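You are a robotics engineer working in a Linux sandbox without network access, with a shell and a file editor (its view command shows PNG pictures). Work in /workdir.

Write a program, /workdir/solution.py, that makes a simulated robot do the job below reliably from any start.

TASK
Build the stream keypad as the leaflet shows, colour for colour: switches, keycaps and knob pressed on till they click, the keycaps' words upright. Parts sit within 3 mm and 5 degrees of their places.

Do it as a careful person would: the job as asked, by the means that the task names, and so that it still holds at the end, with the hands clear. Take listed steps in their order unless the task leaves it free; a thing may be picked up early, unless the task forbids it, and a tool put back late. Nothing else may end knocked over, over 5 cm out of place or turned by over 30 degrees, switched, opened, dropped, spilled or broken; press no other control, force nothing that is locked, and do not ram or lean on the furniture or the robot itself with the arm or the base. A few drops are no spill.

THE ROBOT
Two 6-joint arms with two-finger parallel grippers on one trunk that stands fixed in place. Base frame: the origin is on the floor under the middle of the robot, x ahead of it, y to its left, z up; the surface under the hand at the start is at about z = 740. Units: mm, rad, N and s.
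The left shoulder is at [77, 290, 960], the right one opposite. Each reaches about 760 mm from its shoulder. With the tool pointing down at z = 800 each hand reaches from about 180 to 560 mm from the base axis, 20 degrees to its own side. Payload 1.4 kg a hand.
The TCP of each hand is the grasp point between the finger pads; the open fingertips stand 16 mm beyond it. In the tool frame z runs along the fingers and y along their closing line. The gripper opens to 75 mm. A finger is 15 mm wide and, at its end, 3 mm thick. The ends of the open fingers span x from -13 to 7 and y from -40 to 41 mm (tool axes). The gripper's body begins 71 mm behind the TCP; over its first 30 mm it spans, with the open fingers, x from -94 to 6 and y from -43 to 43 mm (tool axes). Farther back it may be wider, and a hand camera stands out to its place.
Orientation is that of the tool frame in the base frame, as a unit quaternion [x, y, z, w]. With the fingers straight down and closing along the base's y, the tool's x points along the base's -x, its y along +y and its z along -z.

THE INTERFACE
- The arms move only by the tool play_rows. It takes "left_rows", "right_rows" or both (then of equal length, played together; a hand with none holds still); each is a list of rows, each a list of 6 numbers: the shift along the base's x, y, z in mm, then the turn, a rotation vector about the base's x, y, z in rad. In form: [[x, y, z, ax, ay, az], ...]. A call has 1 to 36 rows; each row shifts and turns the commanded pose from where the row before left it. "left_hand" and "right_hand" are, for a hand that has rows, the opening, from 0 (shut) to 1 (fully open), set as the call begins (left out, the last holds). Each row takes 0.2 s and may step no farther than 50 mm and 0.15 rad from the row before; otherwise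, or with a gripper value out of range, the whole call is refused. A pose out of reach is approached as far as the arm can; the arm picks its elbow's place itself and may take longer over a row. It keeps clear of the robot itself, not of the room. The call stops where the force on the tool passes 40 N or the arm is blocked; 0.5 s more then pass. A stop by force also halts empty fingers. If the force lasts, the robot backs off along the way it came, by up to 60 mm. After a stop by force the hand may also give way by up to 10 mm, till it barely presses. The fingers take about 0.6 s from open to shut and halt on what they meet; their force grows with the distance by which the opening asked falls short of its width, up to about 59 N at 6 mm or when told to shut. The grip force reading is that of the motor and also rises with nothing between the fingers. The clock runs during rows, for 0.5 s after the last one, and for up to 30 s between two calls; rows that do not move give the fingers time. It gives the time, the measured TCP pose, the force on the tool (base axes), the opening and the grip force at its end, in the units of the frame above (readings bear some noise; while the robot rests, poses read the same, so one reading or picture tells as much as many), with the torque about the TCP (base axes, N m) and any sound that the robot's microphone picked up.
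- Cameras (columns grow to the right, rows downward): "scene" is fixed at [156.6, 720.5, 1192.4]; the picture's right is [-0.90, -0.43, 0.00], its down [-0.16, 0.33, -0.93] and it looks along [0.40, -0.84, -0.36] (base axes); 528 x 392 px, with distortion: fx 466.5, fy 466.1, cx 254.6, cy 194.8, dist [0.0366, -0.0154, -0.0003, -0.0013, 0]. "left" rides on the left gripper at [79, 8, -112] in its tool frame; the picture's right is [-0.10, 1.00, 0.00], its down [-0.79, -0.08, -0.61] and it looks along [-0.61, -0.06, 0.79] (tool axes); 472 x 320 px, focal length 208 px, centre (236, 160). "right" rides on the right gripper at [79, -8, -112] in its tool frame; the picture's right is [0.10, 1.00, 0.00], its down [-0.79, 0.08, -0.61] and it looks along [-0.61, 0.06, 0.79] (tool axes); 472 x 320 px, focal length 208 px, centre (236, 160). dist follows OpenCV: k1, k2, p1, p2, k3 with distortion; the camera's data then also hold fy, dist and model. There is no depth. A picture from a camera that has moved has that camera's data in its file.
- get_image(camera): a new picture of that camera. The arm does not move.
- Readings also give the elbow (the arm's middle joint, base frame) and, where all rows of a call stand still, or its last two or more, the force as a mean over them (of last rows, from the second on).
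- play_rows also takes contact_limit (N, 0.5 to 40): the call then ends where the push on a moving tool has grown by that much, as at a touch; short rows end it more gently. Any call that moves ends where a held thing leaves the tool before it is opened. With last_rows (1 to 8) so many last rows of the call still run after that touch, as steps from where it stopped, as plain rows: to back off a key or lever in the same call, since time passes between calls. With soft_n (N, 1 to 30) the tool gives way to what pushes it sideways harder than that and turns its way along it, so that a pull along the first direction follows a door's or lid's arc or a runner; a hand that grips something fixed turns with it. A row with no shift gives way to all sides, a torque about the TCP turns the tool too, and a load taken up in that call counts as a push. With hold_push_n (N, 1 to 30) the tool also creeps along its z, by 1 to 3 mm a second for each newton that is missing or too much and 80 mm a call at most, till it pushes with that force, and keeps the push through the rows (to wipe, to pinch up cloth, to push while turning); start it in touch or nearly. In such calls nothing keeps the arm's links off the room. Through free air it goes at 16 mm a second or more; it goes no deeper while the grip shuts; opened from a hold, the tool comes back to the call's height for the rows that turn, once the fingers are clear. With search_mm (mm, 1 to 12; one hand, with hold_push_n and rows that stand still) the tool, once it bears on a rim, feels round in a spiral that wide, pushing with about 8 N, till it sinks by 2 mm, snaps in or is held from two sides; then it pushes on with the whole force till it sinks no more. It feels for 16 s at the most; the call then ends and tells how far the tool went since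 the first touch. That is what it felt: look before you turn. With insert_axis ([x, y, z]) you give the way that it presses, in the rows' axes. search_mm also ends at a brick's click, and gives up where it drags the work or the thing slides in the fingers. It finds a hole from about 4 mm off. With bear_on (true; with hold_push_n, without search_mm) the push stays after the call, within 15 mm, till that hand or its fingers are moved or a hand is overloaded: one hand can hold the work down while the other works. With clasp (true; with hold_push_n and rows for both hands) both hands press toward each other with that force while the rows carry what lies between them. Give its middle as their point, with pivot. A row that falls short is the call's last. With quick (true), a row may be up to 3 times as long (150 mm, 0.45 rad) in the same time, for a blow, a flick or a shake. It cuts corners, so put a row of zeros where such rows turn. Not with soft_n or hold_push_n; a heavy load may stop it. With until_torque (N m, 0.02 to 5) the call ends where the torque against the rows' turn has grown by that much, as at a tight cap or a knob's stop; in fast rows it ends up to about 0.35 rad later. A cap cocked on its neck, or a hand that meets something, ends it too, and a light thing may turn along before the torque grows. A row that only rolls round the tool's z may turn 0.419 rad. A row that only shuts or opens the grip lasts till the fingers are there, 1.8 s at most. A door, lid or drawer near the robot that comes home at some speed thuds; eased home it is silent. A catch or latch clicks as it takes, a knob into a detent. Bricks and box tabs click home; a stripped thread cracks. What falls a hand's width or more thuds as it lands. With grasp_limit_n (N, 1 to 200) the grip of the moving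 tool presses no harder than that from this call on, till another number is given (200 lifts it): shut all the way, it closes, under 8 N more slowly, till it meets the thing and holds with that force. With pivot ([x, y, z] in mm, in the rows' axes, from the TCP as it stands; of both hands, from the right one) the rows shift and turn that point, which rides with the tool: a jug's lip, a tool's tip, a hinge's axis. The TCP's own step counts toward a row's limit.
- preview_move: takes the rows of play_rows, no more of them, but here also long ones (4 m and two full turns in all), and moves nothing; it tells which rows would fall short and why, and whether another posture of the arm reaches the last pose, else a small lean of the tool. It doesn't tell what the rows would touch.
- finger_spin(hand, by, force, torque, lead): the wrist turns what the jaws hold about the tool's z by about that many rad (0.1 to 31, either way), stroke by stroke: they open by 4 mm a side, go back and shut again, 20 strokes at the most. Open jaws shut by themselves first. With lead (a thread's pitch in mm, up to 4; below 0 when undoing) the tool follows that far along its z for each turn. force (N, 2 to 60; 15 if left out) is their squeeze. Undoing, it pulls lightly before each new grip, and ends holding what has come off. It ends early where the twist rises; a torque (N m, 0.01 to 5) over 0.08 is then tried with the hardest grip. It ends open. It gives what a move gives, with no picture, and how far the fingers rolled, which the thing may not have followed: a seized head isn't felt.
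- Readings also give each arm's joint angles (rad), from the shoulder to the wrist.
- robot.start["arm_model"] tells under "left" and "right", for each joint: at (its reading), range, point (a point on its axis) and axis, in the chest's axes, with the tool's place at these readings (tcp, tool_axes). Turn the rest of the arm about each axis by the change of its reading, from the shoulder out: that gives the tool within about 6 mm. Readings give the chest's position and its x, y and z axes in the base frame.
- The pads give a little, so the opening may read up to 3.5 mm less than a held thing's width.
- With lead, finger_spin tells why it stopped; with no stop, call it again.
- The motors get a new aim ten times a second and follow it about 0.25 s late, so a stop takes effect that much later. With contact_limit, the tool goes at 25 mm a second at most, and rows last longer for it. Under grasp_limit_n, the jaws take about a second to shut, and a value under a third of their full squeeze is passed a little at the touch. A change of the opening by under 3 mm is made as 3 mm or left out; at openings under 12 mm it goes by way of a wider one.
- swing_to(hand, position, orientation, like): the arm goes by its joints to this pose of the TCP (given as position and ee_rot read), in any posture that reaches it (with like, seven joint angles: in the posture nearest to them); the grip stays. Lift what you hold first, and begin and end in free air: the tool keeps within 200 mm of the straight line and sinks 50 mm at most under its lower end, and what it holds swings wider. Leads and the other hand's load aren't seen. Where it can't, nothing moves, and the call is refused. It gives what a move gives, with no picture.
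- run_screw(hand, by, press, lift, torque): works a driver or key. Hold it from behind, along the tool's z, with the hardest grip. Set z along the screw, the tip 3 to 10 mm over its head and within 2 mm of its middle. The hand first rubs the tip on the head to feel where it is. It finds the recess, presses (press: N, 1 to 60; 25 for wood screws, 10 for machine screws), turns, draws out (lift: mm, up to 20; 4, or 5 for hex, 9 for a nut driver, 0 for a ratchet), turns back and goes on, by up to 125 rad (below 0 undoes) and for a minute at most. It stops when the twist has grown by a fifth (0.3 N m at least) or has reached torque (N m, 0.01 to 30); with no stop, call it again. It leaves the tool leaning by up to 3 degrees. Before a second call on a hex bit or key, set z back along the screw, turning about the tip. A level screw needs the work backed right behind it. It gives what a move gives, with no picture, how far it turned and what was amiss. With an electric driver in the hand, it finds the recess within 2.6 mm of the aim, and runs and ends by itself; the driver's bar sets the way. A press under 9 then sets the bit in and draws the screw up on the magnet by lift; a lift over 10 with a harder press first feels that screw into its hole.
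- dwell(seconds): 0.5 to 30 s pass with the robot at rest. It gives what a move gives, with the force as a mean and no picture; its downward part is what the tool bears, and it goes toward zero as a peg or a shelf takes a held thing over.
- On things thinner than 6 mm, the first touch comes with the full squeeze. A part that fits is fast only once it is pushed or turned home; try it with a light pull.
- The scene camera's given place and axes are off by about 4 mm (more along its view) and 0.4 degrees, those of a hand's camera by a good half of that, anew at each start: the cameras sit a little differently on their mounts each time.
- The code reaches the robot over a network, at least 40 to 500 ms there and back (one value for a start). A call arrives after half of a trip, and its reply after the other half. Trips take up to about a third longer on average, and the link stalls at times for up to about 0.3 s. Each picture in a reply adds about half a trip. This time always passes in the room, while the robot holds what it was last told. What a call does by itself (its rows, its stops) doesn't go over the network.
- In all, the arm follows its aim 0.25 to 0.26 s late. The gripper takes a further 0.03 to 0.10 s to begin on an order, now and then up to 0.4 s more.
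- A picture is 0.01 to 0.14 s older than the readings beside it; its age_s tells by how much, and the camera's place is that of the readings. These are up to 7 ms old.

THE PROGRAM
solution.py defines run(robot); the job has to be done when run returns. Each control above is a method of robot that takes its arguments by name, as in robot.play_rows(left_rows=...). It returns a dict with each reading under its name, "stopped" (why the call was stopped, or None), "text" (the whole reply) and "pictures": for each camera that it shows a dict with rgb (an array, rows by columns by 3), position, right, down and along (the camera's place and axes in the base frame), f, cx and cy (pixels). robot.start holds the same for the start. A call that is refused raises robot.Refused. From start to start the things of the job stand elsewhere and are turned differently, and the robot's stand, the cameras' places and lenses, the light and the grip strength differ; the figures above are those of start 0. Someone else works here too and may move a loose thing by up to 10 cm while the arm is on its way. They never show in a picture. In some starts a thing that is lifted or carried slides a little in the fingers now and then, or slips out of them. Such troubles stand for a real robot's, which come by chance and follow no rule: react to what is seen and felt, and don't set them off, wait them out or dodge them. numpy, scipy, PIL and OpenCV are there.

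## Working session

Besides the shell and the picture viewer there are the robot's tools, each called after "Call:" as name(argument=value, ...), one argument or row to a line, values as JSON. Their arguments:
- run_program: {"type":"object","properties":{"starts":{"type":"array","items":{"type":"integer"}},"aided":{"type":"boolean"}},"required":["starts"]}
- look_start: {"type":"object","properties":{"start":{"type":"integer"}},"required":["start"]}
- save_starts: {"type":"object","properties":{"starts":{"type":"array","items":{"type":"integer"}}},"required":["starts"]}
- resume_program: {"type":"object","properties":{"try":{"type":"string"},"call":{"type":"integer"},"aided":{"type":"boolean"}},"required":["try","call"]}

Start 0 reads:
time: 0.0
left_position: [304.0, 136.3, 969.0]
left_ee_rot: [0.005, 1.0, -0.002, 0.001]
left_force: [-0.1, 0.6, -0.2]
left_ft_torque: [-0.02, 0.02, -0.03]
left_gripper_width: 74.9
left_gripper_force: 0.0
left_joint angles: [0.517, 0.225, 0.0, 1.618, 1.297, 1.569, 0.508]
left_elbow: [128.0, 261.3, 1217.1]
right_position: [308.5, -124.8, 969.6]
right_ee_rot: [-0.007, 1.0, 0.0, 0.001]
right_force: [-0.1, 0.1, -0.4]
right_ft_torque: [0.02, -0.01, 0.01]
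right_gripper_width: 74.9
right_gripper_force: 0.0
right_joint angles: [0.543, 0.265, 0.0, 1.566, 1.311, 1.573, 0.527]
right_elbow: [136.0, -254.0, 1214.9]
chest position: [-0.2, 0.1, 960.2]
chest axes: [[1.0, 0.0, 0.0], [0.0, 1.0, 0.0], [0.0, 0.0, 1.0]]
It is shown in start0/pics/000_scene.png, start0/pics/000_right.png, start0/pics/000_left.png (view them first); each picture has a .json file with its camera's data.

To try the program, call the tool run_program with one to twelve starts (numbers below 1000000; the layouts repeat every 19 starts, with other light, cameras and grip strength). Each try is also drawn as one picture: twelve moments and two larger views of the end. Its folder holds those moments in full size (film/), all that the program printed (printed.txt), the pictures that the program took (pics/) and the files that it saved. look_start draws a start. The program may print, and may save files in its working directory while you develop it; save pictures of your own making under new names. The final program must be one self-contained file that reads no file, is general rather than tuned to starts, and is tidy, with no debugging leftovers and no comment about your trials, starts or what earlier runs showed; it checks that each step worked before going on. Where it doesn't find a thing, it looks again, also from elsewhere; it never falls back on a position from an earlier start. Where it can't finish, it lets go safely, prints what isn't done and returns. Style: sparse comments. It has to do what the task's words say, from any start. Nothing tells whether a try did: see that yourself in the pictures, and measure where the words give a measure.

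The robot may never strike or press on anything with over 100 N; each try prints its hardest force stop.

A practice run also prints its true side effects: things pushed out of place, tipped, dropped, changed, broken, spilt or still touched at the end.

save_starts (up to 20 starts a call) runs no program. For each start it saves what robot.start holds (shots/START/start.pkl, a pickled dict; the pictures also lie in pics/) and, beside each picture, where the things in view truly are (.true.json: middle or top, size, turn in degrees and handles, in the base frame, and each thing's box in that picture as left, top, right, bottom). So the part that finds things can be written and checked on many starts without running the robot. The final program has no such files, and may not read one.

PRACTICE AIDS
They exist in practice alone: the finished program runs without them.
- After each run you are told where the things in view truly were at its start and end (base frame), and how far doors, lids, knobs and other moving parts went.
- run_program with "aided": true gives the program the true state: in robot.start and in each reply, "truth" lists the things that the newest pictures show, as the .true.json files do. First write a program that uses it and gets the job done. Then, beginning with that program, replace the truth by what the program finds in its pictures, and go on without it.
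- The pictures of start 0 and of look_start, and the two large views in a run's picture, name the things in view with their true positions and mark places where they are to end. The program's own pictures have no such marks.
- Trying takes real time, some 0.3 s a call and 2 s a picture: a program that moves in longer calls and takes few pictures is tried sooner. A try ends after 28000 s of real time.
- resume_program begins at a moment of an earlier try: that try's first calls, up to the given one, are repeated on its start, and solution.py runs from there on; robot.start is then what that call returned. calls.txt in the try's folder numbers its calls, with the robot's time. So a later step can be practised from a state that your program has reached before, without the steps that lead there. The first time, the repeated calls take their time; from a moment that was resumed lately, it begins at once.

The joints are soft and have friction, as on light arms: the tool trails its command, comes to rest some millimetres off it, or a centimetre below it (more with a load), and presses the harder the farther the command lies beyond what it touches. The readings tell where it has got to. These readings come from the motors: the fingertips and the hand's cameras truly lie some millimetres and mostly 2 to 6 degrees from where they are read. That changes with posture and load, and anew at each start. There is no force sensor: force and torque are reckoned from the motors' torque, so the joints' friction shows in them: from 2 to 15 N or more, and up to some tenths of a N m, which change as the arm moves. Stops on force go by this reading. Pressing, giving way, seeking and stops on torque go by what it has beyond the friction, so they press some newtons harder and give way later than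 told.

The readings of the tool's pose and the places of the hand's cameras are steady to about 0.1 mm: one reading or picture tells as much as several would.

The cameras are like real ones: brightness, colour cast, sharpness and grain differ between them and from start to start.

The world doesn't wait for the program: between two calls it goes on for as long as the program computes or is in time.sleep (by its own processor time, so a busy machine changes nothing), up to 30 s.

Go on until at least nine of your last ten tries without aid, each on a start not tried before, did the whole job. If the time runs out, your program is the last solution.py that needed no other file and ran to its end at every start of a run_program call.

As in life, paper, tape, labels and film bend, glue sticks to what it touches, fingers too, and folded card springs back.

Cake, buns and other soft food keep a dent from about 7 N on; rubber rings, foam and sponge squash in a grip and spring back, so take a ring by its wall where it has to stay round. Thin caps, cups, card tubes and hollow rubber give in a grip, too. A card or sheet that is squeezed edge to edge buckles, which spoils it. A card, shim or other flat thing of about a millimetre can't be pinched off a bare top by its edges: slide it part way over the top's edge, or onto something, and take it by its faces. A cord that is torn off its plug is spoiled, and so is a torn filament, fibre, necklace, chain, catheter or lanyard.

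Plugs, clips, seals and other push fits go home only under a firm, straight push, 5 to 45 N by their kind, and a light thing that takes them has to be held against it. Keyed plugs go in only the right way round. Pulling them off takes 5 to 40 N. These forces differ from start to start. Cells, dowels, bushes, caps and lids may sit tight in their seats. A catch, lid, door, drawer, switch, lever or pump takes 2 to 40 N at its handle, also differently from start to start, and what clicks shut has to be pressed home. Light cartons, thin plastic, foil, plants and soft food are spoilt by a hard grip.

```bash
cd /workdir; ls -laR . | head -50; cat start0/pics/*.json; nproc; free -g; python3 -c "import cv2, numpy, scipy; print(cv2.__version__, numpy.__version__, scipy.__version__)"; pip list 2>/dev/null
```

```text
.:
total 16
drwxr-xr-x  4 agent agent 4096 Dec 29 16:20 .
drwxr-xr-x 22 root  root  4096 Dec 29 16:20 ..
drwxr-xr-x  2 agent agent 4096 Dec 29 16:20 pics
drwxr-xr-x  3 agent agent 4096 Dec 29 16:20 start0

./pics:
total 8
drwxr-xr-x 2 agent agent 4096 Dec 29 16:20 .
drwxr-xr-x 4 agent agent 4096 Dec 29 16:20 ..

./start0:
total 12
drwxr-xr-x 3 agent agent 4096 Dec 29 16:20 .
drwxr-xr-x 4 agent agent 4096 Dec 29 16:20 ..
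drwxr-xr-x 2 agent agent 4096 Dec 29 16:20 pics

./start0/pics:
total 800
drwxr-xr-x 2 agent agent   4096 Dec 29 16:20 .
drwxr-xr-x 3 agent agent   4096 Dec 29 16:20 ..
-rw-r--r-- 1 agent agent    197 Jan  1  1970 000_left.json
-rw-r--r-- 1 agent agent 231588 Jan  1  1970 000_left.png
-rw-r--r-- 1 agent agent    196 Jan  1  1970 000_right.json
-rw-r--r-- 1 agent agent 245164 Jan  1  1970 000_right.png
-rw-r--r-- 1 agent agent    277 Jan  1  1970 000_scene.json
-rw-r--r-- 1 agent agent 317609 Jan  1  1970 000_scene.png
{"position": [223.9, 145.6, 1081.5], "right": [0.1053, 0.9944, -0.0034], "down": [0.7851, -0.0811, 0.614], "along": [0.6103, -0.0673, -0.7893], "f": 207.5, "cx": 236.0, "cy": 160.0, "age_s": 0.121}{"position": [229.5, -133.8, 1083.0], "right": [-0.1136, 0.9935, -0.0009], "down": [0.7846, 0.0903, 0.6134], "along": [0.6096, 0.069, -0.7897], "f": 207.5, "cx": 236.0, "cy": 160.0, "age_s": 0.13}{"position": [156.6, 720.5, 1192.4], "right": [-0.9034, -0.4289, 0.0], "down": [-0.1558, 0.3281, -0.9317], "along": [0.3996, -0.8417, -0.3632], "f": 466.5, "cx": 254.6, "cy": 194.8, "fy": 466.1, "dist": [0.0366, -0.0154, -0.0003, -0.0013, 0], "model": "radial", "age_s": 0.111}2
               total        used        free      shared  buff/cache   available
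Mem:               3           0           3           0           0           3
Swap:              0           0           0
4.12.0 2.3.5 1.16.1
```

View /workdir/start0/pics/000_scene.png

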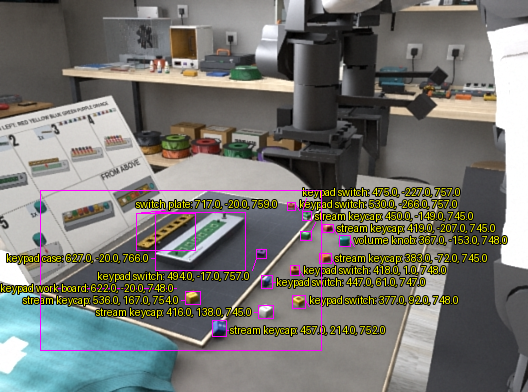

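View /workdir/start0/pics/000_right.png

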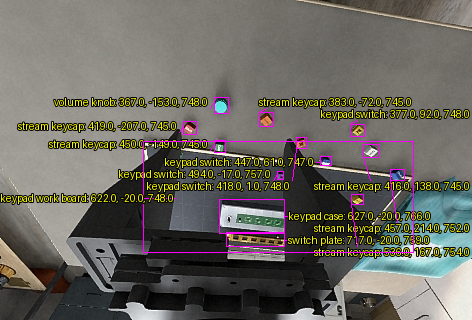

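View /workdir/start0/pics/000_left.png

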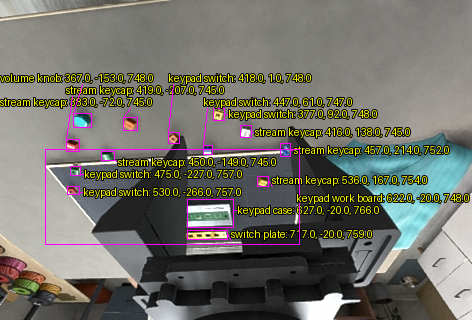

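Call:
save_starts(
  starts=[0,1,2,3,4,5,6,7,8,9,10,11,12,13,14,15,16,17,18],
)

```text
shots/0: start.pkl, pics/000_scene.true.json, pics/000_right.true.json, pics/000_left.true.json
shots/1: start.pkl, pics/000_scene.true.json, pics/000_right.true.json, pics/000_left.true.json
shots/2: start.pkl, pics/000_scene.true.json, pics/000_right.true.json, pics/000_left.true.json
shots/3: start.pkl, pics/000_scene.true.json, pics/000_right.true.json, pics/000_left.true.json
shots/4: start.pkl, pics/000_scene.true.json, pics/000_right.true.json, pics/000_left.true.json
shots/5: start.pkl, pics/000_scene.true.json, pics/000_right.true.json, pics/000_left.true.json
shots/6: start.pkl, pics/000_scene.true.json, pics/000_right.true.json, pics/000_left.true.json
shots/7: start.pkl, pics/000_scene.true.json, pics/000_right.true.json, pics/000_left.true.json
shots/8: start.pkl, pics/000_scene.true.json, pics/000_right.true.json, pics/000_left.true.json
shots/9: start.pkl, pics/000_scene.true.json, pics/000_right.true.json, pics/000_left.true.json
shots/10: start.pkl, pics/000_scene.true.json, pics/000_right.true.json, pics/000_left.true.json
shots/11: start.pkl, pics/000_scene.true.json, pics/000_right.true.json, pics/000_left.true.json
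shots/12: start.pkl, pics/000_scene.true.json, pics/000_right.true.json, pics/000_left.true.json
shots/13: start.pkl, pics/000_scene.true.json, pics/000_right.true.json, pics/000_left.true.json
shots/14: start.pkl, pics/000_scene.true.json, pics/000_right.true.json, pics/000_left.true.json
shots/15: start.pkl, pics/000_scene.true.json, pics/000_right.true.json, pics/000_left.true.json
shots/16: start.pkl, pics/000_scene.true.json, pics/000_right.true.json, pics/000_left.true.json
shots/17: start.pkl, pics/000_scene.true.json, pics/000_right.true.json, pics/000_left.true.json
shots/18: start.pkl, pics/000_scene.true.json, pics/000_right.true.json, pics/000_left.true.json
```

Call:
look_start(
  start=1,
)

```text
time: 0.0
left_position: [333.8, 212.8, 969.5]
left_ee_rot: [0.004, 1.0, 0.003, 0.003]
left_force: [0.7, 0.5, 0.1]
left_ft_torque: [0.01, 0.01, 0.0]
left_gripper_width: 74.9
left_gripper_force: 0.1
left_joint angles: [0.272, 0.216, 0.0, 1.627, 1.295, 1.578, 0.264]
left_elbow: [134.0, 278.9, 1217.9]
right_position: [295.7, -404.3, 966.2]
right_ee_rot: [0.005, 1.0, 0.001, -0.009]
right_force: [-0.5, -0.2, 0.7]
right_ft_torque: [0.01, 0.0, -0.01]
right_gripper_width: 74.9
right_gripper_force: 0.0
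right_joint angles: [-0.354, 0.119, 0.0, 1.758, 1.285, 1.576, -0.346]
right_elbow: [108.1, -317.9, 1222.2]
chest position: [-0.0, -0.1, 960.0]
chest axes: [[1.0, 0.0, 0.0], [0.0, 1.0, 0.0], [0.0, 0.0, 1.0]]
pictures: runs/002_start1/pics/000_scene.png, runs/002_start1/pics/000_right.png, runs/002_start1/pics/000_left.png
```

```bash
cd /workdir; ls shots/0 shots/0/pics; cat shots/0/pics/000_scene.true.json; echo; python3 -c "
import pickle
d=pickle.load(open('shots/0/start.pkl','rb'))
for k,v in d.items():
    if k=='pictures':
        for c,p in v.items(): print(c,{a:(b if a!='rgb' else b.shape) for a,b in p.items()})
    else: print(k,repr(v))
"; which gcc g++ cc; python3 -V; python3 -c "import torch" ; python3 -c "import sklearn"; python3 -c "import matplotlib"; python3 -c "import numba"; fc-list | head
```

```text
shots/0:
pics
start.pkl

shots/0/pics:
000_left.json
000_left.png
000_left.true.json
000_right.json
000_right.png
000_right.true.json
000_scene.json
000_scene.png
000_scene.true.json
{"time_s": 0.0, "things": [{"name": "keypad case", "centre": [627.0, -20.0, 766.0], "size": [220.0, 80.0, 34.0], "yaw": -90.0, "tilt": 0, "foot_top_z": [749.0, 783.0], "box": [155, 212, 245, 270]}, {"name": "switch plate", "centre": [717.0, -20.0, 759.0], "size": [172.0, 28.0, 5.0], "yaw": -90.0, "tilt": 0, "foot_top_z": [757.0, 762.0], "box": [136, 213, 195, 250]}, {"name": "keypad switch", "centre": [530.0, -266.0, 757.0], "size": [16.0, 16.0, 17.0], "yaw": -91.0, "tilt": 0, "foot_top_z": [749.0, 766.0], "box": [287, 202, 295, 210]}, {"name": "stream keycap", "centre": [416.0, 138.0, 745.0], "size": [18.0, 18.0, 11.0], "yaw": 162.0, "tilt": 0, "foot_top_z": [740.0, 751.0], "box": [258, 305, 273, 318]}, {"name": "keypad switch", "centre": [377.0, 92.0, 748.0], "size": [16.0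, 16.0, 17.0], "yaw": 156.0, "tilt": 0, "foot_top_z": [740.0, 757.0], "box": [292, 295, 305, 308]}, {"name": "stream keycap", "centre": [450.0, -149.0, 745.0], "size": [18.0, 18.0, 11.0], "yaw": -4.0, "tilt": 0, "foot_top_z": [740.0, 751.0], "box": [300, 231, 311, 240]}, {"name": "keypad switch", "centre": [447.0, 61.0, 747.0], "size": [16.0, 16.0, 17.0], "yaw": 177.0, "tilt": 98, "foot_top_z": [738.0, 756.0], "box": [261, 275, 272, 288]}, {"name": "stream keycap", "centre": [383.0, -72.0, 745.0], "size": [18.0, 18.0, 11.0], "yaw": 47.0, "tilt": 0, "foot_top_z": [740.0, 751.0], "box": [319, 253, 331, 263]}, {"name": "keypad switch", "centre": [475.0, -227.0, 757.0], "size": [16.0, 16.0, 17.0], "yaw": 63.0, "tilt": 0, "foot_top_z": [749.0, 766.0], "box": [302, 211, 311, 220]}, {"name": "stream keycap", "centre": [419.0, -207.0, 745.0], "size": [18.0, 18.0, 11.0], "yaw": -124.0, "tilt": 0, "foot_top_z": [740.0, 751.0], "box": [322, 224, 333, 232]}, {"name": "keypad switch", "centre": [494.0, -17.0, 757.0], "size": [16.0, 16.0, 17.0], "yaw": -85.0, "tilt": 0, "foot_top_z": [749.0, 766.0], "box": [256, 249, 266, 258]}, {"name": "stream keycap", "centre": [457.0, 214.0, 752.0], "size": [18.0, 18.0, 11.0], "yaw": 47.0, "tilt": 38, "foot_top_z": [740.0, 764.0], "box": [212, 320, 226, 336]}, {"name": "keypad switch", "centre": [418.0, 1.0, 748.0], "size": [16.0, 16.0, 17.0], "yaw": -61.0, "tilt": 0, "foot_top_z": [740.0, 757.0], "box": [290, 265, 299, 275]}, {"name": "stream keycap", "centre": [536.0, 167.0, 754.0], "size": [18.0, 18.0, 11.0], "yaw": -118.0, "tilt": 0, "foot_top_z": [749.0, 760.0], "box": [185, 291, 200, 304]}, {"name": "volume knob", "centre": [367.0, -153.0, 748.0], "size": [22.0, 22.0, 17.0], "yaw": -178.0, "tilt": 0, "foot_top_z": [740.0, 757.0], "box": [339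, 235, 350, 246]}, {"name": "keypad work board", "centre": [622.0, -20.0, 748.0], "size": [550.0, 320.0, 17.0], "yaw": -90.0, "tilt": 0, "foot_top_z": [740.0, 757.0], "box": [40, 190, 321, 350]}]}
stopped None
text 'time: 0.0\nleft_position: [304.0, 136.3, 969.0]\nleft_ee_rot: [0.005, 1.0, -0.002, 0.001]\nleft_force: [-0.1, 0.6, -0.2]\nleft_ft_torque: [-0.02, 0.02, -0.03]\nleft_gripper_width: 74.9\nleft_gripper_force: 0.0\nleft_joint angles: [0.517, 0.225, 0.0, 1.618, 1.297, 1.569, 0.508]\nleft_elbow: [128.0, 261.3, 1217.1]\nright_position: [308.5, -124.8, 969.6]\nright_ee_rot: [-0.007, 1.0, 0.0, 0.001]\nright_force: [-0.1, 0.1, -0.4]\nright_ft_torque: [0.02, -0.01, 0.01]\nright_gripper_width: 74.9\nright_gripper_force: 0.0\nright_joint angles: [0.543, 0.265, 0.0, 1.566, 1.311, 1.573, 0.527]\nright_elbow: [136.0, -254.0, 1214.9]\nchest position: [-0.2, 0.1, 960.2]\nchest axes: [[1.0, 0.0, 0.0], [0.0, 1.0, 0.0], [0.0, 0.0, 1.0]]'
time 0.0
left_position [304.0, 136.3, 969.0]
left_ee_rot [0.005, 1.0, -0.002, 0.001]
left_force [-0.1, 0.6, -0.2]
left_ft_torque [-0.02, 0.02, -0.03]
left_gripper_width 74.9
left_gripper_force 0.0
left_joint angles [0.517, 0.225, 0.0, 1.618, 1.297, 1.569, 0.508]
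left_elbow [128.0, 261.3, 1217.1]
right_position [308.5, -124.8, 969.6]
right_ee_rot [-0.007, 1.0, 0.0, 0.001]
right_force [-0.1, 0.1, -0.4]
right_ft_torque [0.02, -0.01, 0.01]
right_gripper_width 74.9
right_gripper_force 0.0
right_joint angles [0.543, 0.265, 0.0, 1.566, 1.311, 1.573, 0.527]
right_elbow [136.0, -254.0, 1214.9]
chest position [-0.2, 0.1, 960.2]
chest axes [[1.0, 0.0, 0.0], [0.0, 1.0, 0.0], [0.0, 0.0, 1.0]]
scene {'position': array([ 156.6,  720.5, 1192.4]), 'right': array([-0.9034, -0.4289,  0.    ]), 'down': array([-0.1558,  0.3281, -0.9317]), 'along': array([ 0.3996, -0.8417, -0.3632]), 'f': 466.5, 'cx': 254.6, 'cy': 194.8, 'fy': 466.1, 'dist': array([ 0.0366, -0.0154, -0.0003, -0.0013,  0.    ]), 'model': 'radial', 'age_s': 0.111, 'rgb': (392, 528, 3)}
right {'position': array([ 229.5, -133.8, 1083. ]), 'right': array([-1.136e-01,  9.935e-01, -9.000e-04]), 'down': array([0.7846, 0.0903, 0.6134]), 'along': array([ 0.6096,  0.069 , -0.7897]), 'f': 207.5, 'cx': 236.0, 'cy': 160.0, 'age_s': 0.13, 'rgb': (320, 472, 3)}
left {'position': array([ 223.9,  145.6, 1081.5]), 'right': array([ 0.1053,  0.9944, -0.0034]), 'down': array([ 0.7851, -0.0811,  0.614 ]), 'along': array([ 0.6103, -0.0673, -0.7893]), 'f': 207.5, 'cx': 236.0, 'cy': 160.0, 'age_s': 0.121, 'rgb': (320, 472, 3)}
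arm_model {'left': {'at': [0.51679, 0.22427, 0.00017, 1.61757, 1.29678, 1.5687, 0.50702], 'range': [[-2.58309, 3.01942], [-1.53589, 2.05949], [0.0, 0.0], [0.03491, 3.05433], [-1.53589, 1.53589], [0.03491, 3.10669], [-2.05949, 2.05949]], 'point': [[60.0, 300.0, -40.9], [77.4, 290.1, 0.0], [77.4, 290.1, 0.0], [128.4, 261.1, 257.4], [347.6, 136.5, 249.6], [382.2, 116.9, 175.7], [347.9, 136.3, 140.3]], 'axis': [[0.0, 0.0, -1.0], [0.4942, 0.8694, 0.0], [0.0, 0.0, 0.0], [0.4942, 0.8694, 0.0], [0.4942, 0.8694, 0.0], [0.8694, -0.4942, 0.003], [-0.0016, 0.0033, 1.0]], 'slides': [False, False, False, False, False, False, False], 'tcp': [304.1, 136.3, 9.2], 'tool_axes': [[-1.0, 0.0098, -0.0016], [0.0098, 0.9999, -0.0032], [0.0016, -0.0033, -1.0]]}, 'right': {'at': [0.54245, 0.26459, 0.0, 1.56573, 1.31039, 1.57219, 0.52796], 'range': [[-2.58309, 3.01942], [-1.53589, 2.05949], [0.0, 0.0], [0.03491, 3.05433], [-1.53589, 1.53589], [0.03491, 3.10669], [-2.05949, 2.05949]], 'point': [[60.0, -300.0, -40.9], [77.1, -289.7, 0.0], [77.1, -289.7, 0.0], [136.2, -254.0, 254.8], [352.2, -123.8, 250.0], [386.1, -103.4, 176.0], [352.3, -123.8, 140.7]], 'axis': [[0.0, 0.0, 1.0], [-0.5162, 0.8564, 0.0], [0.0, 0.0, 0.0], [-0.5162, 0.8564, 0.0], [-0.5162, 0.8564, 0.0], [-0.8564, -0.5162, -0.001], [0.0015, -0.0006, -1.0]], 'slides': [False, False, False, False, False, False, False], 'tcp': [308.5, -124.6, 9.6], 'tool_axes': [[-0.9999, -0.0145, -0.0015], [-0.0145, 0.9999, -0.0007], [0.0015, -0.0006, -1.0]]}}
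Python 3.13.15which: no gcc in (/usr/local/sbin:/usr/local/bin:/usr/sbin:/usr/bin:/sbin:/bin)
which: no g++ in (/usr/local/sbin:/usr/local/bin:/usr/sbin:/usr/bin:/sbin:/bin)
which: no cc in (/usr/local/sbin:/usr/local/bin:/usr/sbin:/usr/bin:/sbin:/bin)
Traceback (most recent call last):
  File "<string>", line 1, in <module>
    import torch
ModuleNotFoundError: No module named 'torch'
Traceback (most recent call last):
  File "<string>", line 1, in <module>
    import sklearn
ModuleNotFoundError: No module named 'sklearn'
Traceback (most recent call last):
  File "<string>", line 1, in <module>
    import matplotlib
ModuleNotFoundError: No module named 'matplotlib'
Traceback (most recent call last):
  File "<string>", line 1, in <module>
    import numba
ModuleNotFoundError: No module named 'numba'
bash: fc-list: command not found
```

View /workdir/runs/002_start1/pics/000_scene.png

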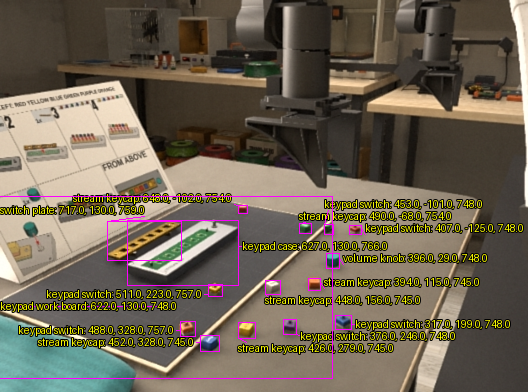

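```bash
cd /workdir; mkdir -p v; cat > up.py <<'E'
import sys,cv2
def up(p,o,s=3,box=None):
    im=cv2.imread(p)
    if box: im=im[box[1]:box[3],box[0]:box[2]]
    cv2.imwrite(o,cv2.resize(im,None,fx=s,fy=s,interpolation=cv2.INTER_CUBIC))
if __name__=='__main__':
    a=sys.argv
    up(a[1],a[2],float(a[3]) if len(a)>3 else 3,[int(x) for x in a[4:8]] if len(a)>4 else None)
E
python3 -c "
import pickle,cv2,json
d=pickle.load(open('shots/0/start.pkl','rb'))
cv2.imwrite('v/a.png',cv2.resize(d['pictures']['scene']['rgb'][:,:,::-1],None,fx=3,fy=3,interpolation=cv2.INTER_CUBIC))
for s in range(19):
    T={}
    for c in ['scene','left','right']:
        for t in json.load(open(f'shots/{s}/pics/000_{c}.true.json'))['things']:
            T[(t['name'],tuple(t['centre']))]=t
    d=pickle.load(open(f'shots/{s}/start.pkl','rb'))
    print('==',s,d['left_position'],d['right_position'],d['pictures']['scene']['position'],d['pictures']['scene']['f'],d['pictures']['left']['f'],d['pictures']['right']['f'])
    for n in ['keypad work board','keypad case','switch plate','volume knob','keypad switch','stream keycap']:
        print('  ',n,' '.join('(%d,%d,%d y%d%s)'%(*t['centre'],t['yaw'],' T%d'%t['tilt'] if t['tilt'] else '') for k,t in T.items() if k[0]==n))
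    for k,t in T.items():
        if k[0] not in ['keypad work board','keypad case','switch plate','volume knob','keypad switch','stream keycap']: print('   other',t)
"
```

```text
== 0 [304.0, 136.3, 969.0] [308.5, -124.8, 969.6] [ 156.6  720.5 1192.4] 466.5 207.5 207.5
   keypad work board (622,-20,748 y-90)
   keypad case (627,-20,766 y-90)
   switch plate (717,-20,759 y-90)
   volume knob (367,-153,748 y-178)
   keypad switch (530,-266,757 y-91) (377,92,748 y156) (447,61,747 y177 T98) (475,-227,757 y63) (494,-17,757 y-85) (418,1,748 y-61)
   stream keycap (416,138,745 y162) (450,-149,745 y-4) (383,-72,745 y47) (419,-207,745 y-124) (457,214,752 y47 T38) (536,167,754 y-118)
== 1 [333.8, 212.8, 969.5] [295.7, -404.3, 966.2] [ 117.7  829.3 1157.8] 535.4 207.5 207.5
   keypad work board (622,130,748 y-90)
   keypad case (627,130,766 y-90)
   switch plate (717,130,759 y-90)
   volume knob (396,29,748 y-132)
   keypad switch (407,-125,748 y157) (511,223,757 y87) (317,199,748 y-114) (453,-101,748 y-5 T78) (376,246,748 y-74) (488,328,757 y-126)
   stream keycap (448,156,745 y67) (490,-68,754 y164) (394,115,745 y-150) (648,-102,754 y26) (452,328,745 y86) (426,279,745 y97)
== 2 [321.0, 230.9, 989.8] [287.3, -420.8, 988.1] [  63.9  664.6 1211.7] 535.4 207.5 207.5
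   keypad work board (622,80,748 y-90)
   keypad case (627,80,766 y-90)
   switch plate (717,80,759 y-90)
   volume knob (492,-145,757 y112)
   keypad switch (596,-167,757 y50) (358,62,748 y-147) (548,308,757 y-30) (610,-124,757 y-152) (516,78,757 y0) (434,39,748 y-45)
   stream keycap (428,200,745 y-163) (418,-156,745 y-62) (550,269,754 y46) (608,-71,754 y-9) (489,268,754 y-26) (453,108,751 y-119 T27)
== 3 [294.3, 160.5, 998.5] [264.3, -71.7, 968.7] [  89.2  762.5 1093.8] 535.4 207.5 207.5
   keypad work board (572,30,748 y-90)
   keypad case (577,30,766 y-90)
   switch plate (667,30,759 y-90)
   volume knob (313,-38,748 y165)
   keypad switch (449,-189,757 y-40) (526,215,757 y-27) (325,204,748 y-95) (530,-225,757 y-14) (353,143,748 y-120) (474,216,757 y165)
   stream keycap (338,19,745 y-34) (335,-84,745 y81) (376,193,745 y90) (375,-59,745 y-87) (377,30,745 y-85) (366,78,745 y-177)
== 4 [264.8, 69.1, 969.7] [300.4, -141.8, 995.1] [ 192.7  801.7 1215.6] 535.4 207.5 207.5
   keypad work board (522,30,748 y-90)
   keypad case (527,30,766 y-90)
   switch plate (617,30,759 y-90)
   volume knob (482,-189,757 y-52)
   keypad switch (439,-204,757 y-138) (349,193,748 y176) (292,58,748 y21) (271,-122,748 y-12) (484,234,757 y-130) (309,-56,748 y-164)
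   stream keycap (267,13,745 y-77) (367,-178,754 y-142) (383,257,754 y34) (377,-222,754 y-45) (306,131,745 y69) (262,151,745 y0)
== 5 [306.1, 130.9, 969.9] [346.7, -192.9, 969.4] [  67.4  673.  1183.6] 535.4 207.5 207.5
   keypad work board (578,-19,748 y-89)
   keypad case (583,-19,766 y-89)
   switch plate (673,-17,759 y-89)
   volume knob (360,-222,748 y77)
   keypad switch (469,-224,757 y-1) (344,-20,748 y152) (496,-48,757 y-82) (425,-228,757 y49) (343,60,748 y-71) (305,119,748 y45)
   stream keycap (496,71,754 y156) (338,-128,745 y-86) (334,-72,745 y38) (376,-154,745 y25) (383,48,745 y53) (526,192,754 y-7)
== 6 [268.1, 454.7, 967.6] [293.4, -165.8, 1029.3] [ 149.6 -790.1 1072. ] 535.4 207.5 207.5
   keypad work board 
   keypad case (627,-70,766 y-90)
   switch plate (717,-70,759 y-90)
   volume knob (543,-297,757 y-95)
   keypad switch (492,-316,757 y-30) (517,111,757 y-19) (507,19,757 y-126) (467,-257,757 y156) (449,90,748 y-9) (429,49,748 y-131)
   stream keycap (540,164,754 y-49) (601,-280,754 y-57) (480,163,754 y-2) (369,-217,745 y-97) (400,-76,745 y-2) (406,-26,745 y17)
   other {'name': 'teal t-shirt', 'centre': [652.0, 370.0, 751.0], 'corners': [[811.0, 507.0, 747.0], [488.0, 511.0, 753.0], [490.0, 228.0, 750.0], [809.0, 232.0, 766.0]], 'top_z': 773.0, 'own_corners': [[495.0, 324.0, 749.0], [495.0, 416.0, 750.0], [597.0, 470.0, 750.0], [597.0, 269.0, 750.0]], 'lies_open': 0.28, 'neck': [469.0, 370.0, 742.0], 'box': [358, 174, 472, 269]}
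== 7 [297.0, 153.6, 1012.0] [275.6, -438.7, 965.3] [ -52.7  564.9 1097.2] 473.7 207.5 207.5
   keypad work board (628,43,748 y-89)
   keypad case (633,43,766 y-89)
   switch plate (723,44,759 y-89)
   volume knob (425,-71,748 y-70)
   keypad switch (507,-49,757 y115) (416,188,748 y-89) (546,15,757 y-82) (550,-268,747 y-108 T98) (415,151,748 y-120) (449,184,747 y-159 T98)
   stream keycap (548,262,754 y-68) (609,-165,754 y139) (389,-20,745 y64) (525,-213,754 y26) (435,0,745 y142) (585,249,754 y116)
== 8 [301.4, 251.0, 968.5] [301.7, -390.1, 966.9] [  67.7  787.  1084.3] 525.7 207.5 207.5
   keypad work board (572,80,748 y-90)
   keypad case (577,80,766 y-90)
   switch plate (667,80,759 y-90)
   volume knob (517,-143,757 y134)
   keypad switch (366,-28,748 y-5) (311,145,748 y63) (444,314,757 y-24) (370,8,748 y91) (386,172,748 y103) (494,297,757 y91)
   stream keycap (379,314,745 y-25) (456,-143,754 y-47) (424,275,754 y-94) (473,-100,754 y128) (380,224,745 y108) (381,61,745 y-93)
== 9 [318.4, 108.3, 969.1] [335.6, -208.7, 969.4] [ 247.  -843.2 1191.2] 535.4 207.5 207.5
   keypad work board (522,-20,748 y-90)
   keypad case (527,-20,766 y-90)
   switch plate (617,-20,759 y-90)
   volume knob (515,-188,757 y-19)
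   keypad switch (298,-121,748 y-124) (380,75,757 y12) (439,-48,757 y-83) (289,-193,748 y47) (397,210,757 y-32) (318,91,748 y-27)
   stream keycap (254,47,745 y107) (482,-247,754 y-8) (325,174,745 y-173) (524,-280,754 y-4) (295,-9,745 y-11) (422,161,754 y127)
== 10 [327.7, 358.6, 968.8] [268.5, -21.0, 969.9] [ 295.7 -698.6 1098.6] 535.4 207.5 207.5
   keypad work board (522,130,748 y-90)
   keypad case (527,130,766 y-90)
   switch plate (617,130,759 y-90)
   volume knob (456,-86,757 y-63)
   keypad switch (372,-46,757 y-3) (443,341,757 y-33) (400,356,757 y-42) (504,-98,757 y84) (296,122,748 y132) (298,177,748 y94)
   stream keycap (348,318,745 y-26) (279,21,745 y-119) (391,130,754 y92) (447,-150,752 y146 T36) (332,205,745 y83) (222,164,745 y104)
== 11 [300.4, 144.7, 1021.6] [316.2, -98.4, 970.8] [ 147.4  763.4 1203.9] 497.5 207.5 207.5
   keypad work board (622,30,748 y-90)
   keypad case (637,-21,766 y89)
   switch plate (717,30,759 y-90)
   volume knob (504,-218,757 y-58)
   keypad switch (515,-174,757 y-145) (539,167,757 y-104) (360,108,748 y27) (626,-218,757 y29) (405,139,748 y180) (562,243,757 y-99)
   stream keycap (450,42,749 y10 T30) (364,-74,745 y-43) (421,-22,745 y20) (412,-142,745 y33) (342,155,745 y-141) (494,237,754 y-170)
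== 12 [346.8, 190.3, 969.4] [276.0, -436.1, 966.2] [  56.1  718.8 1091.3] 535.4 207.5 207.5
   keypad work board (622,30,748 y-90)
   keypad case (627,30,766 y-90)
   switch plate (717,30,759 y-90)
   volume knob (541,-221,757 y-58)
   keypad switch (556,-171,757 y-177) (485,225,757 y-136) (544,227,757 y-66) (618,-227,757 y83) (402,88,748 y83) (450,136,748 y135)
   stream keycap (342,111,745 y-135) (449,-84,745 y-130) (478,264,754 y-134) (448,-192,745 y-98) (393,184,745 y131) (372,25,745 y68)
== 13 [278.8, 185.4, 1009.8] [267.6, -34.3, 970.0] [ 225.   886.3 1191.9] 535.4 207.5 207.5
   keypad work board (529,135,748 y-90)
   keypad case (534,135,766 y-90)
   switch plate (624,135,759 y-90)
   volume knob (301,-50,748 y67)
   keypad switch (310,64,748 y-88) (293,266,748 y-93) (360,276,748 y179) (420,-67,757 y-18) (430,326,757 y40) (341,98,748 y-163)
   stream keycap (338,200,745 y165) (459,-54,754 y-10) (383,339,754 y162) (522,-110,754 y-75) (289,170,745 y165) (347,134,745 y-15)
== 14 [324.6, 226.7, 968.9] [280.5, -439.5, 1009.9] [ -11.9  631.9 1142.2] 535.4 207.5 207.5
   keypad work board (622,30,748 y-90)
   keypad case (627,30,766 y-90)
   switch plate (717,30,759 y-90)
   volume knob (482,-160,757 y-59)
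   keypad switch (410,-195,748 y-171) (539,230,757 y120) (572,224,757 y-118) (474,-210,757 y-134) (395,-12,748 y154) (336,162,748 y-34)
   stream keycap (377,147,745 y-172) (619,-130,754 y-166) (367,87,745 y-159) (545,-234,754 y146) (409,89,745 y99) (357,11,745 y30)
== 15 [311.3, 243.6, 969.3] [291.3, -415.5, 964.5] [ 207.1  800.2 1201.8] 484.1 207.5 207.5
   keypad work board (572,130,748 y-90)
   keypad case (577,130,766 y-90)
   switch plate (667,130,759 y-90)
   volume knob (556,-103,757 y-150)
   keypad switch (373,24,748 y98) (346,165,748 y49) (489,102,757 y-83) (398,-88,748 y83) (437,364,757 y-110) (297,140,748 y-132)
   stream keycap (360,207,745 y-50) (499,-133,754 y124) (345,308,745 y-149) (442,-106,754 y-84) (361,101,745 y-108) (424,325,754 y-17)
== 16 [315.6, 238.3, 989.7] [265.7, -53.9, 969.1] [ 245.1  823.1 1131.1] 523.0 207.5 207.5
   keypad work board (522,30,748 y-90)
   keypad case (527,30,766 y-90)
   switch plate (617,30,759 y-90)
   volume knob (393,-189,757 y51)
   keypad switch (463,-164,757 y163) (341,195,748 y87) (392,219,757 y-65) (516,-227,757 y60) (311,90,748 y6) (303,234,748 y136)
   stream keycap (271,80,745 y-104) (325,-40,745 y113) (385,167,754 y-108) (307,-184,745 y-93) (435,120,754 y67) (321,142,745 y-111)
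== 17 [284.2, 425.3, 968.4] [360.4, -255.9, 968.9] [ 278.7 -798.7 1200.7] 479.7 207.5 207.5
   keypad work board (572,-70,748 y-90)
   keypad case (577,-70,766 y-90)
   switch plate (667,-70,759 y-90)
   volume knob (380,-182,748 y97)
   keypad switch (472,-309,757 y-130) (306,-26,748 y-52) (330,-65,748 y153) (414,-260,757 y-51) (429,155,757 y-154) (298,27,748 y149)
   stream keycap (399,-10,745 y12) (568,-217,754 y-4) (375,-79,745 y4) (516,-265,754 y141) (451,119,754 y-137) (308,-116,745 y148)
== 18 [364.3, 224.5, 969.7] [267.2, -26.6, 970.3] [  84.2  801.2 1127.9] 535.4 207.5 207.5
   keypad work board (522,80,748 y-90)
   keypad case (527,80,766 y-90)
   switch plate (617,80,759 y-90)
   volume knob (320,-35,748 y-88)
   keypad switch (277,-37,748 y54) (231,79,748 y-165) (453,272,757 y80) (392,-111,757 y-13) (333,121,748 y6) (286,43,748 y170)
   stream keycap (324,67,745 y-33) (540,-149,754 y-139) (256,170,745 y-59) (331,20,745 y-87) (275,103,745 y24) (381,266,754 y-112)
```

View /workdir/v/a.png

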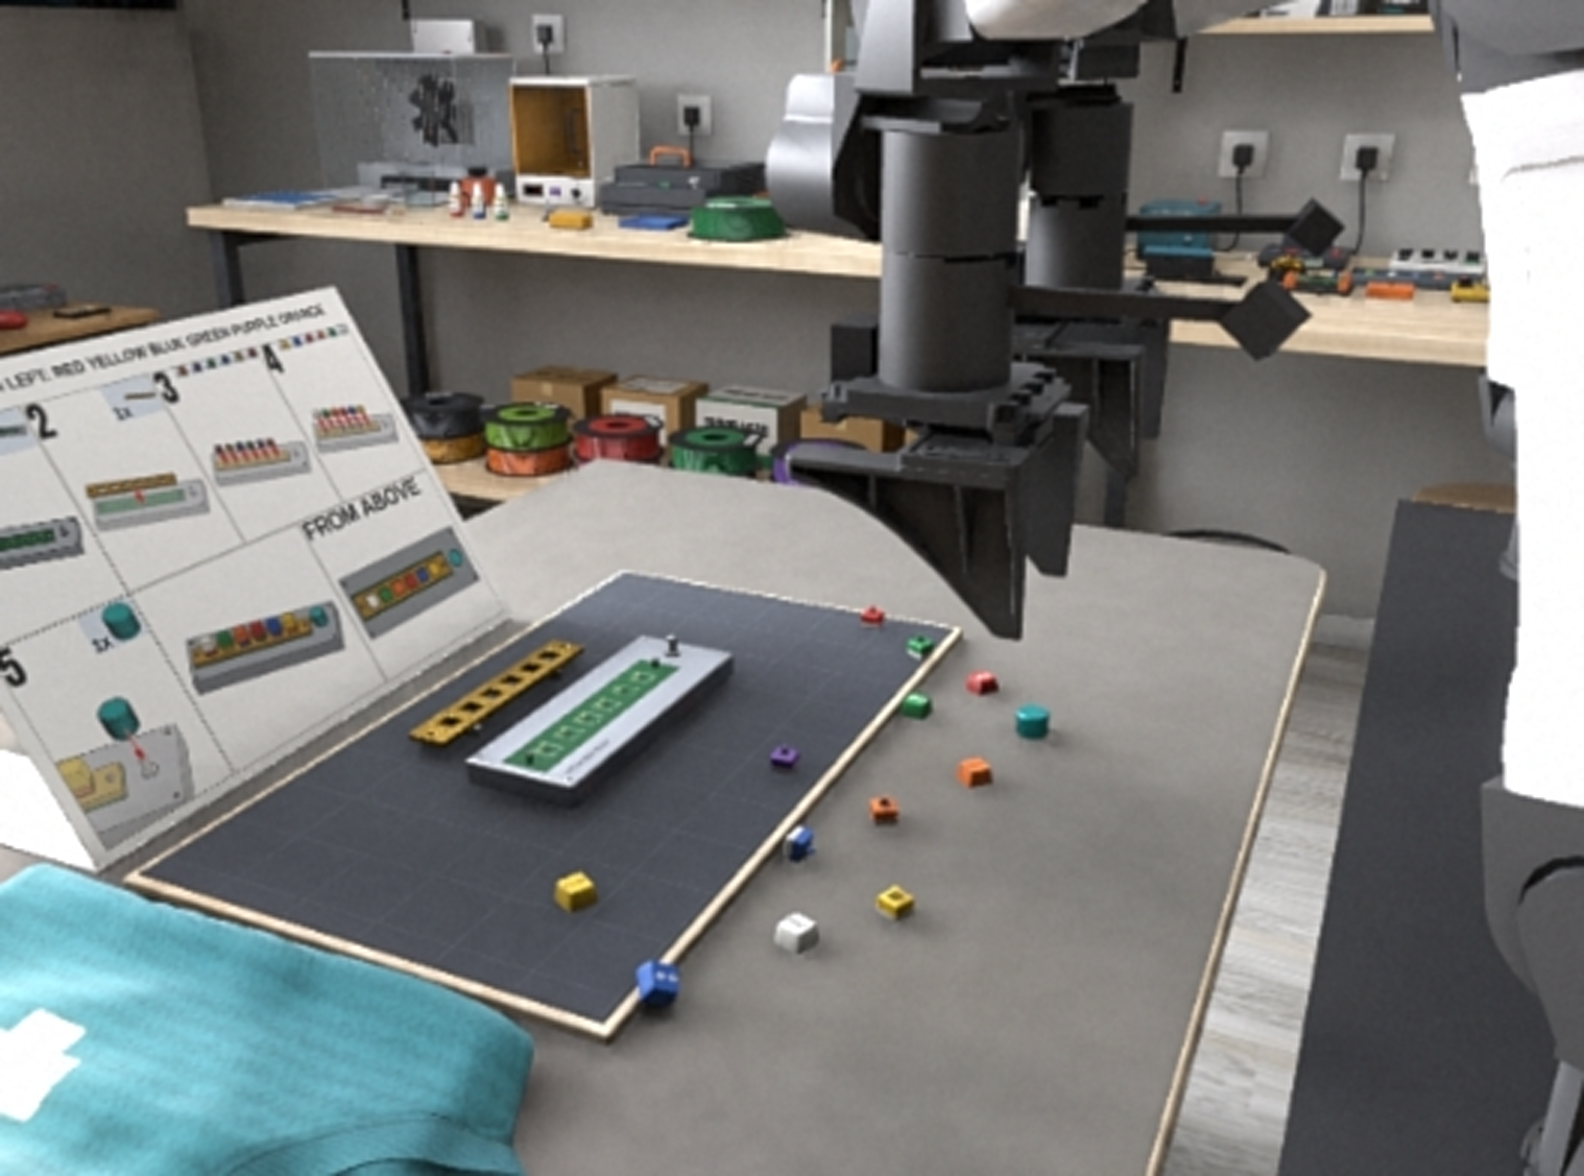

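```bash
cd /workdir; python3 -c "
import pickle,cv2,json,numpy as np
ims=[]
for s in range(19):
    d=pickle.load(open(f'shots/{s}/start.pkl','rb'))
    im=d['pictures']['scene']['rgb'][:,:,::-1].copy()
    cv2.putText(im,str(s),(5,25),0,1,(0,255,255),2)
    ims.append(im)
ims.append(ims[0]*0)
for k in range(2):
    g=ims[k*9:k*9+9]
    cv2.imwrite(f'v/m{k}.png',np.vstack([np.hstack(g[i*3:i*3+3]) for i in range(3)]))
"
```

```text
(no output)
```

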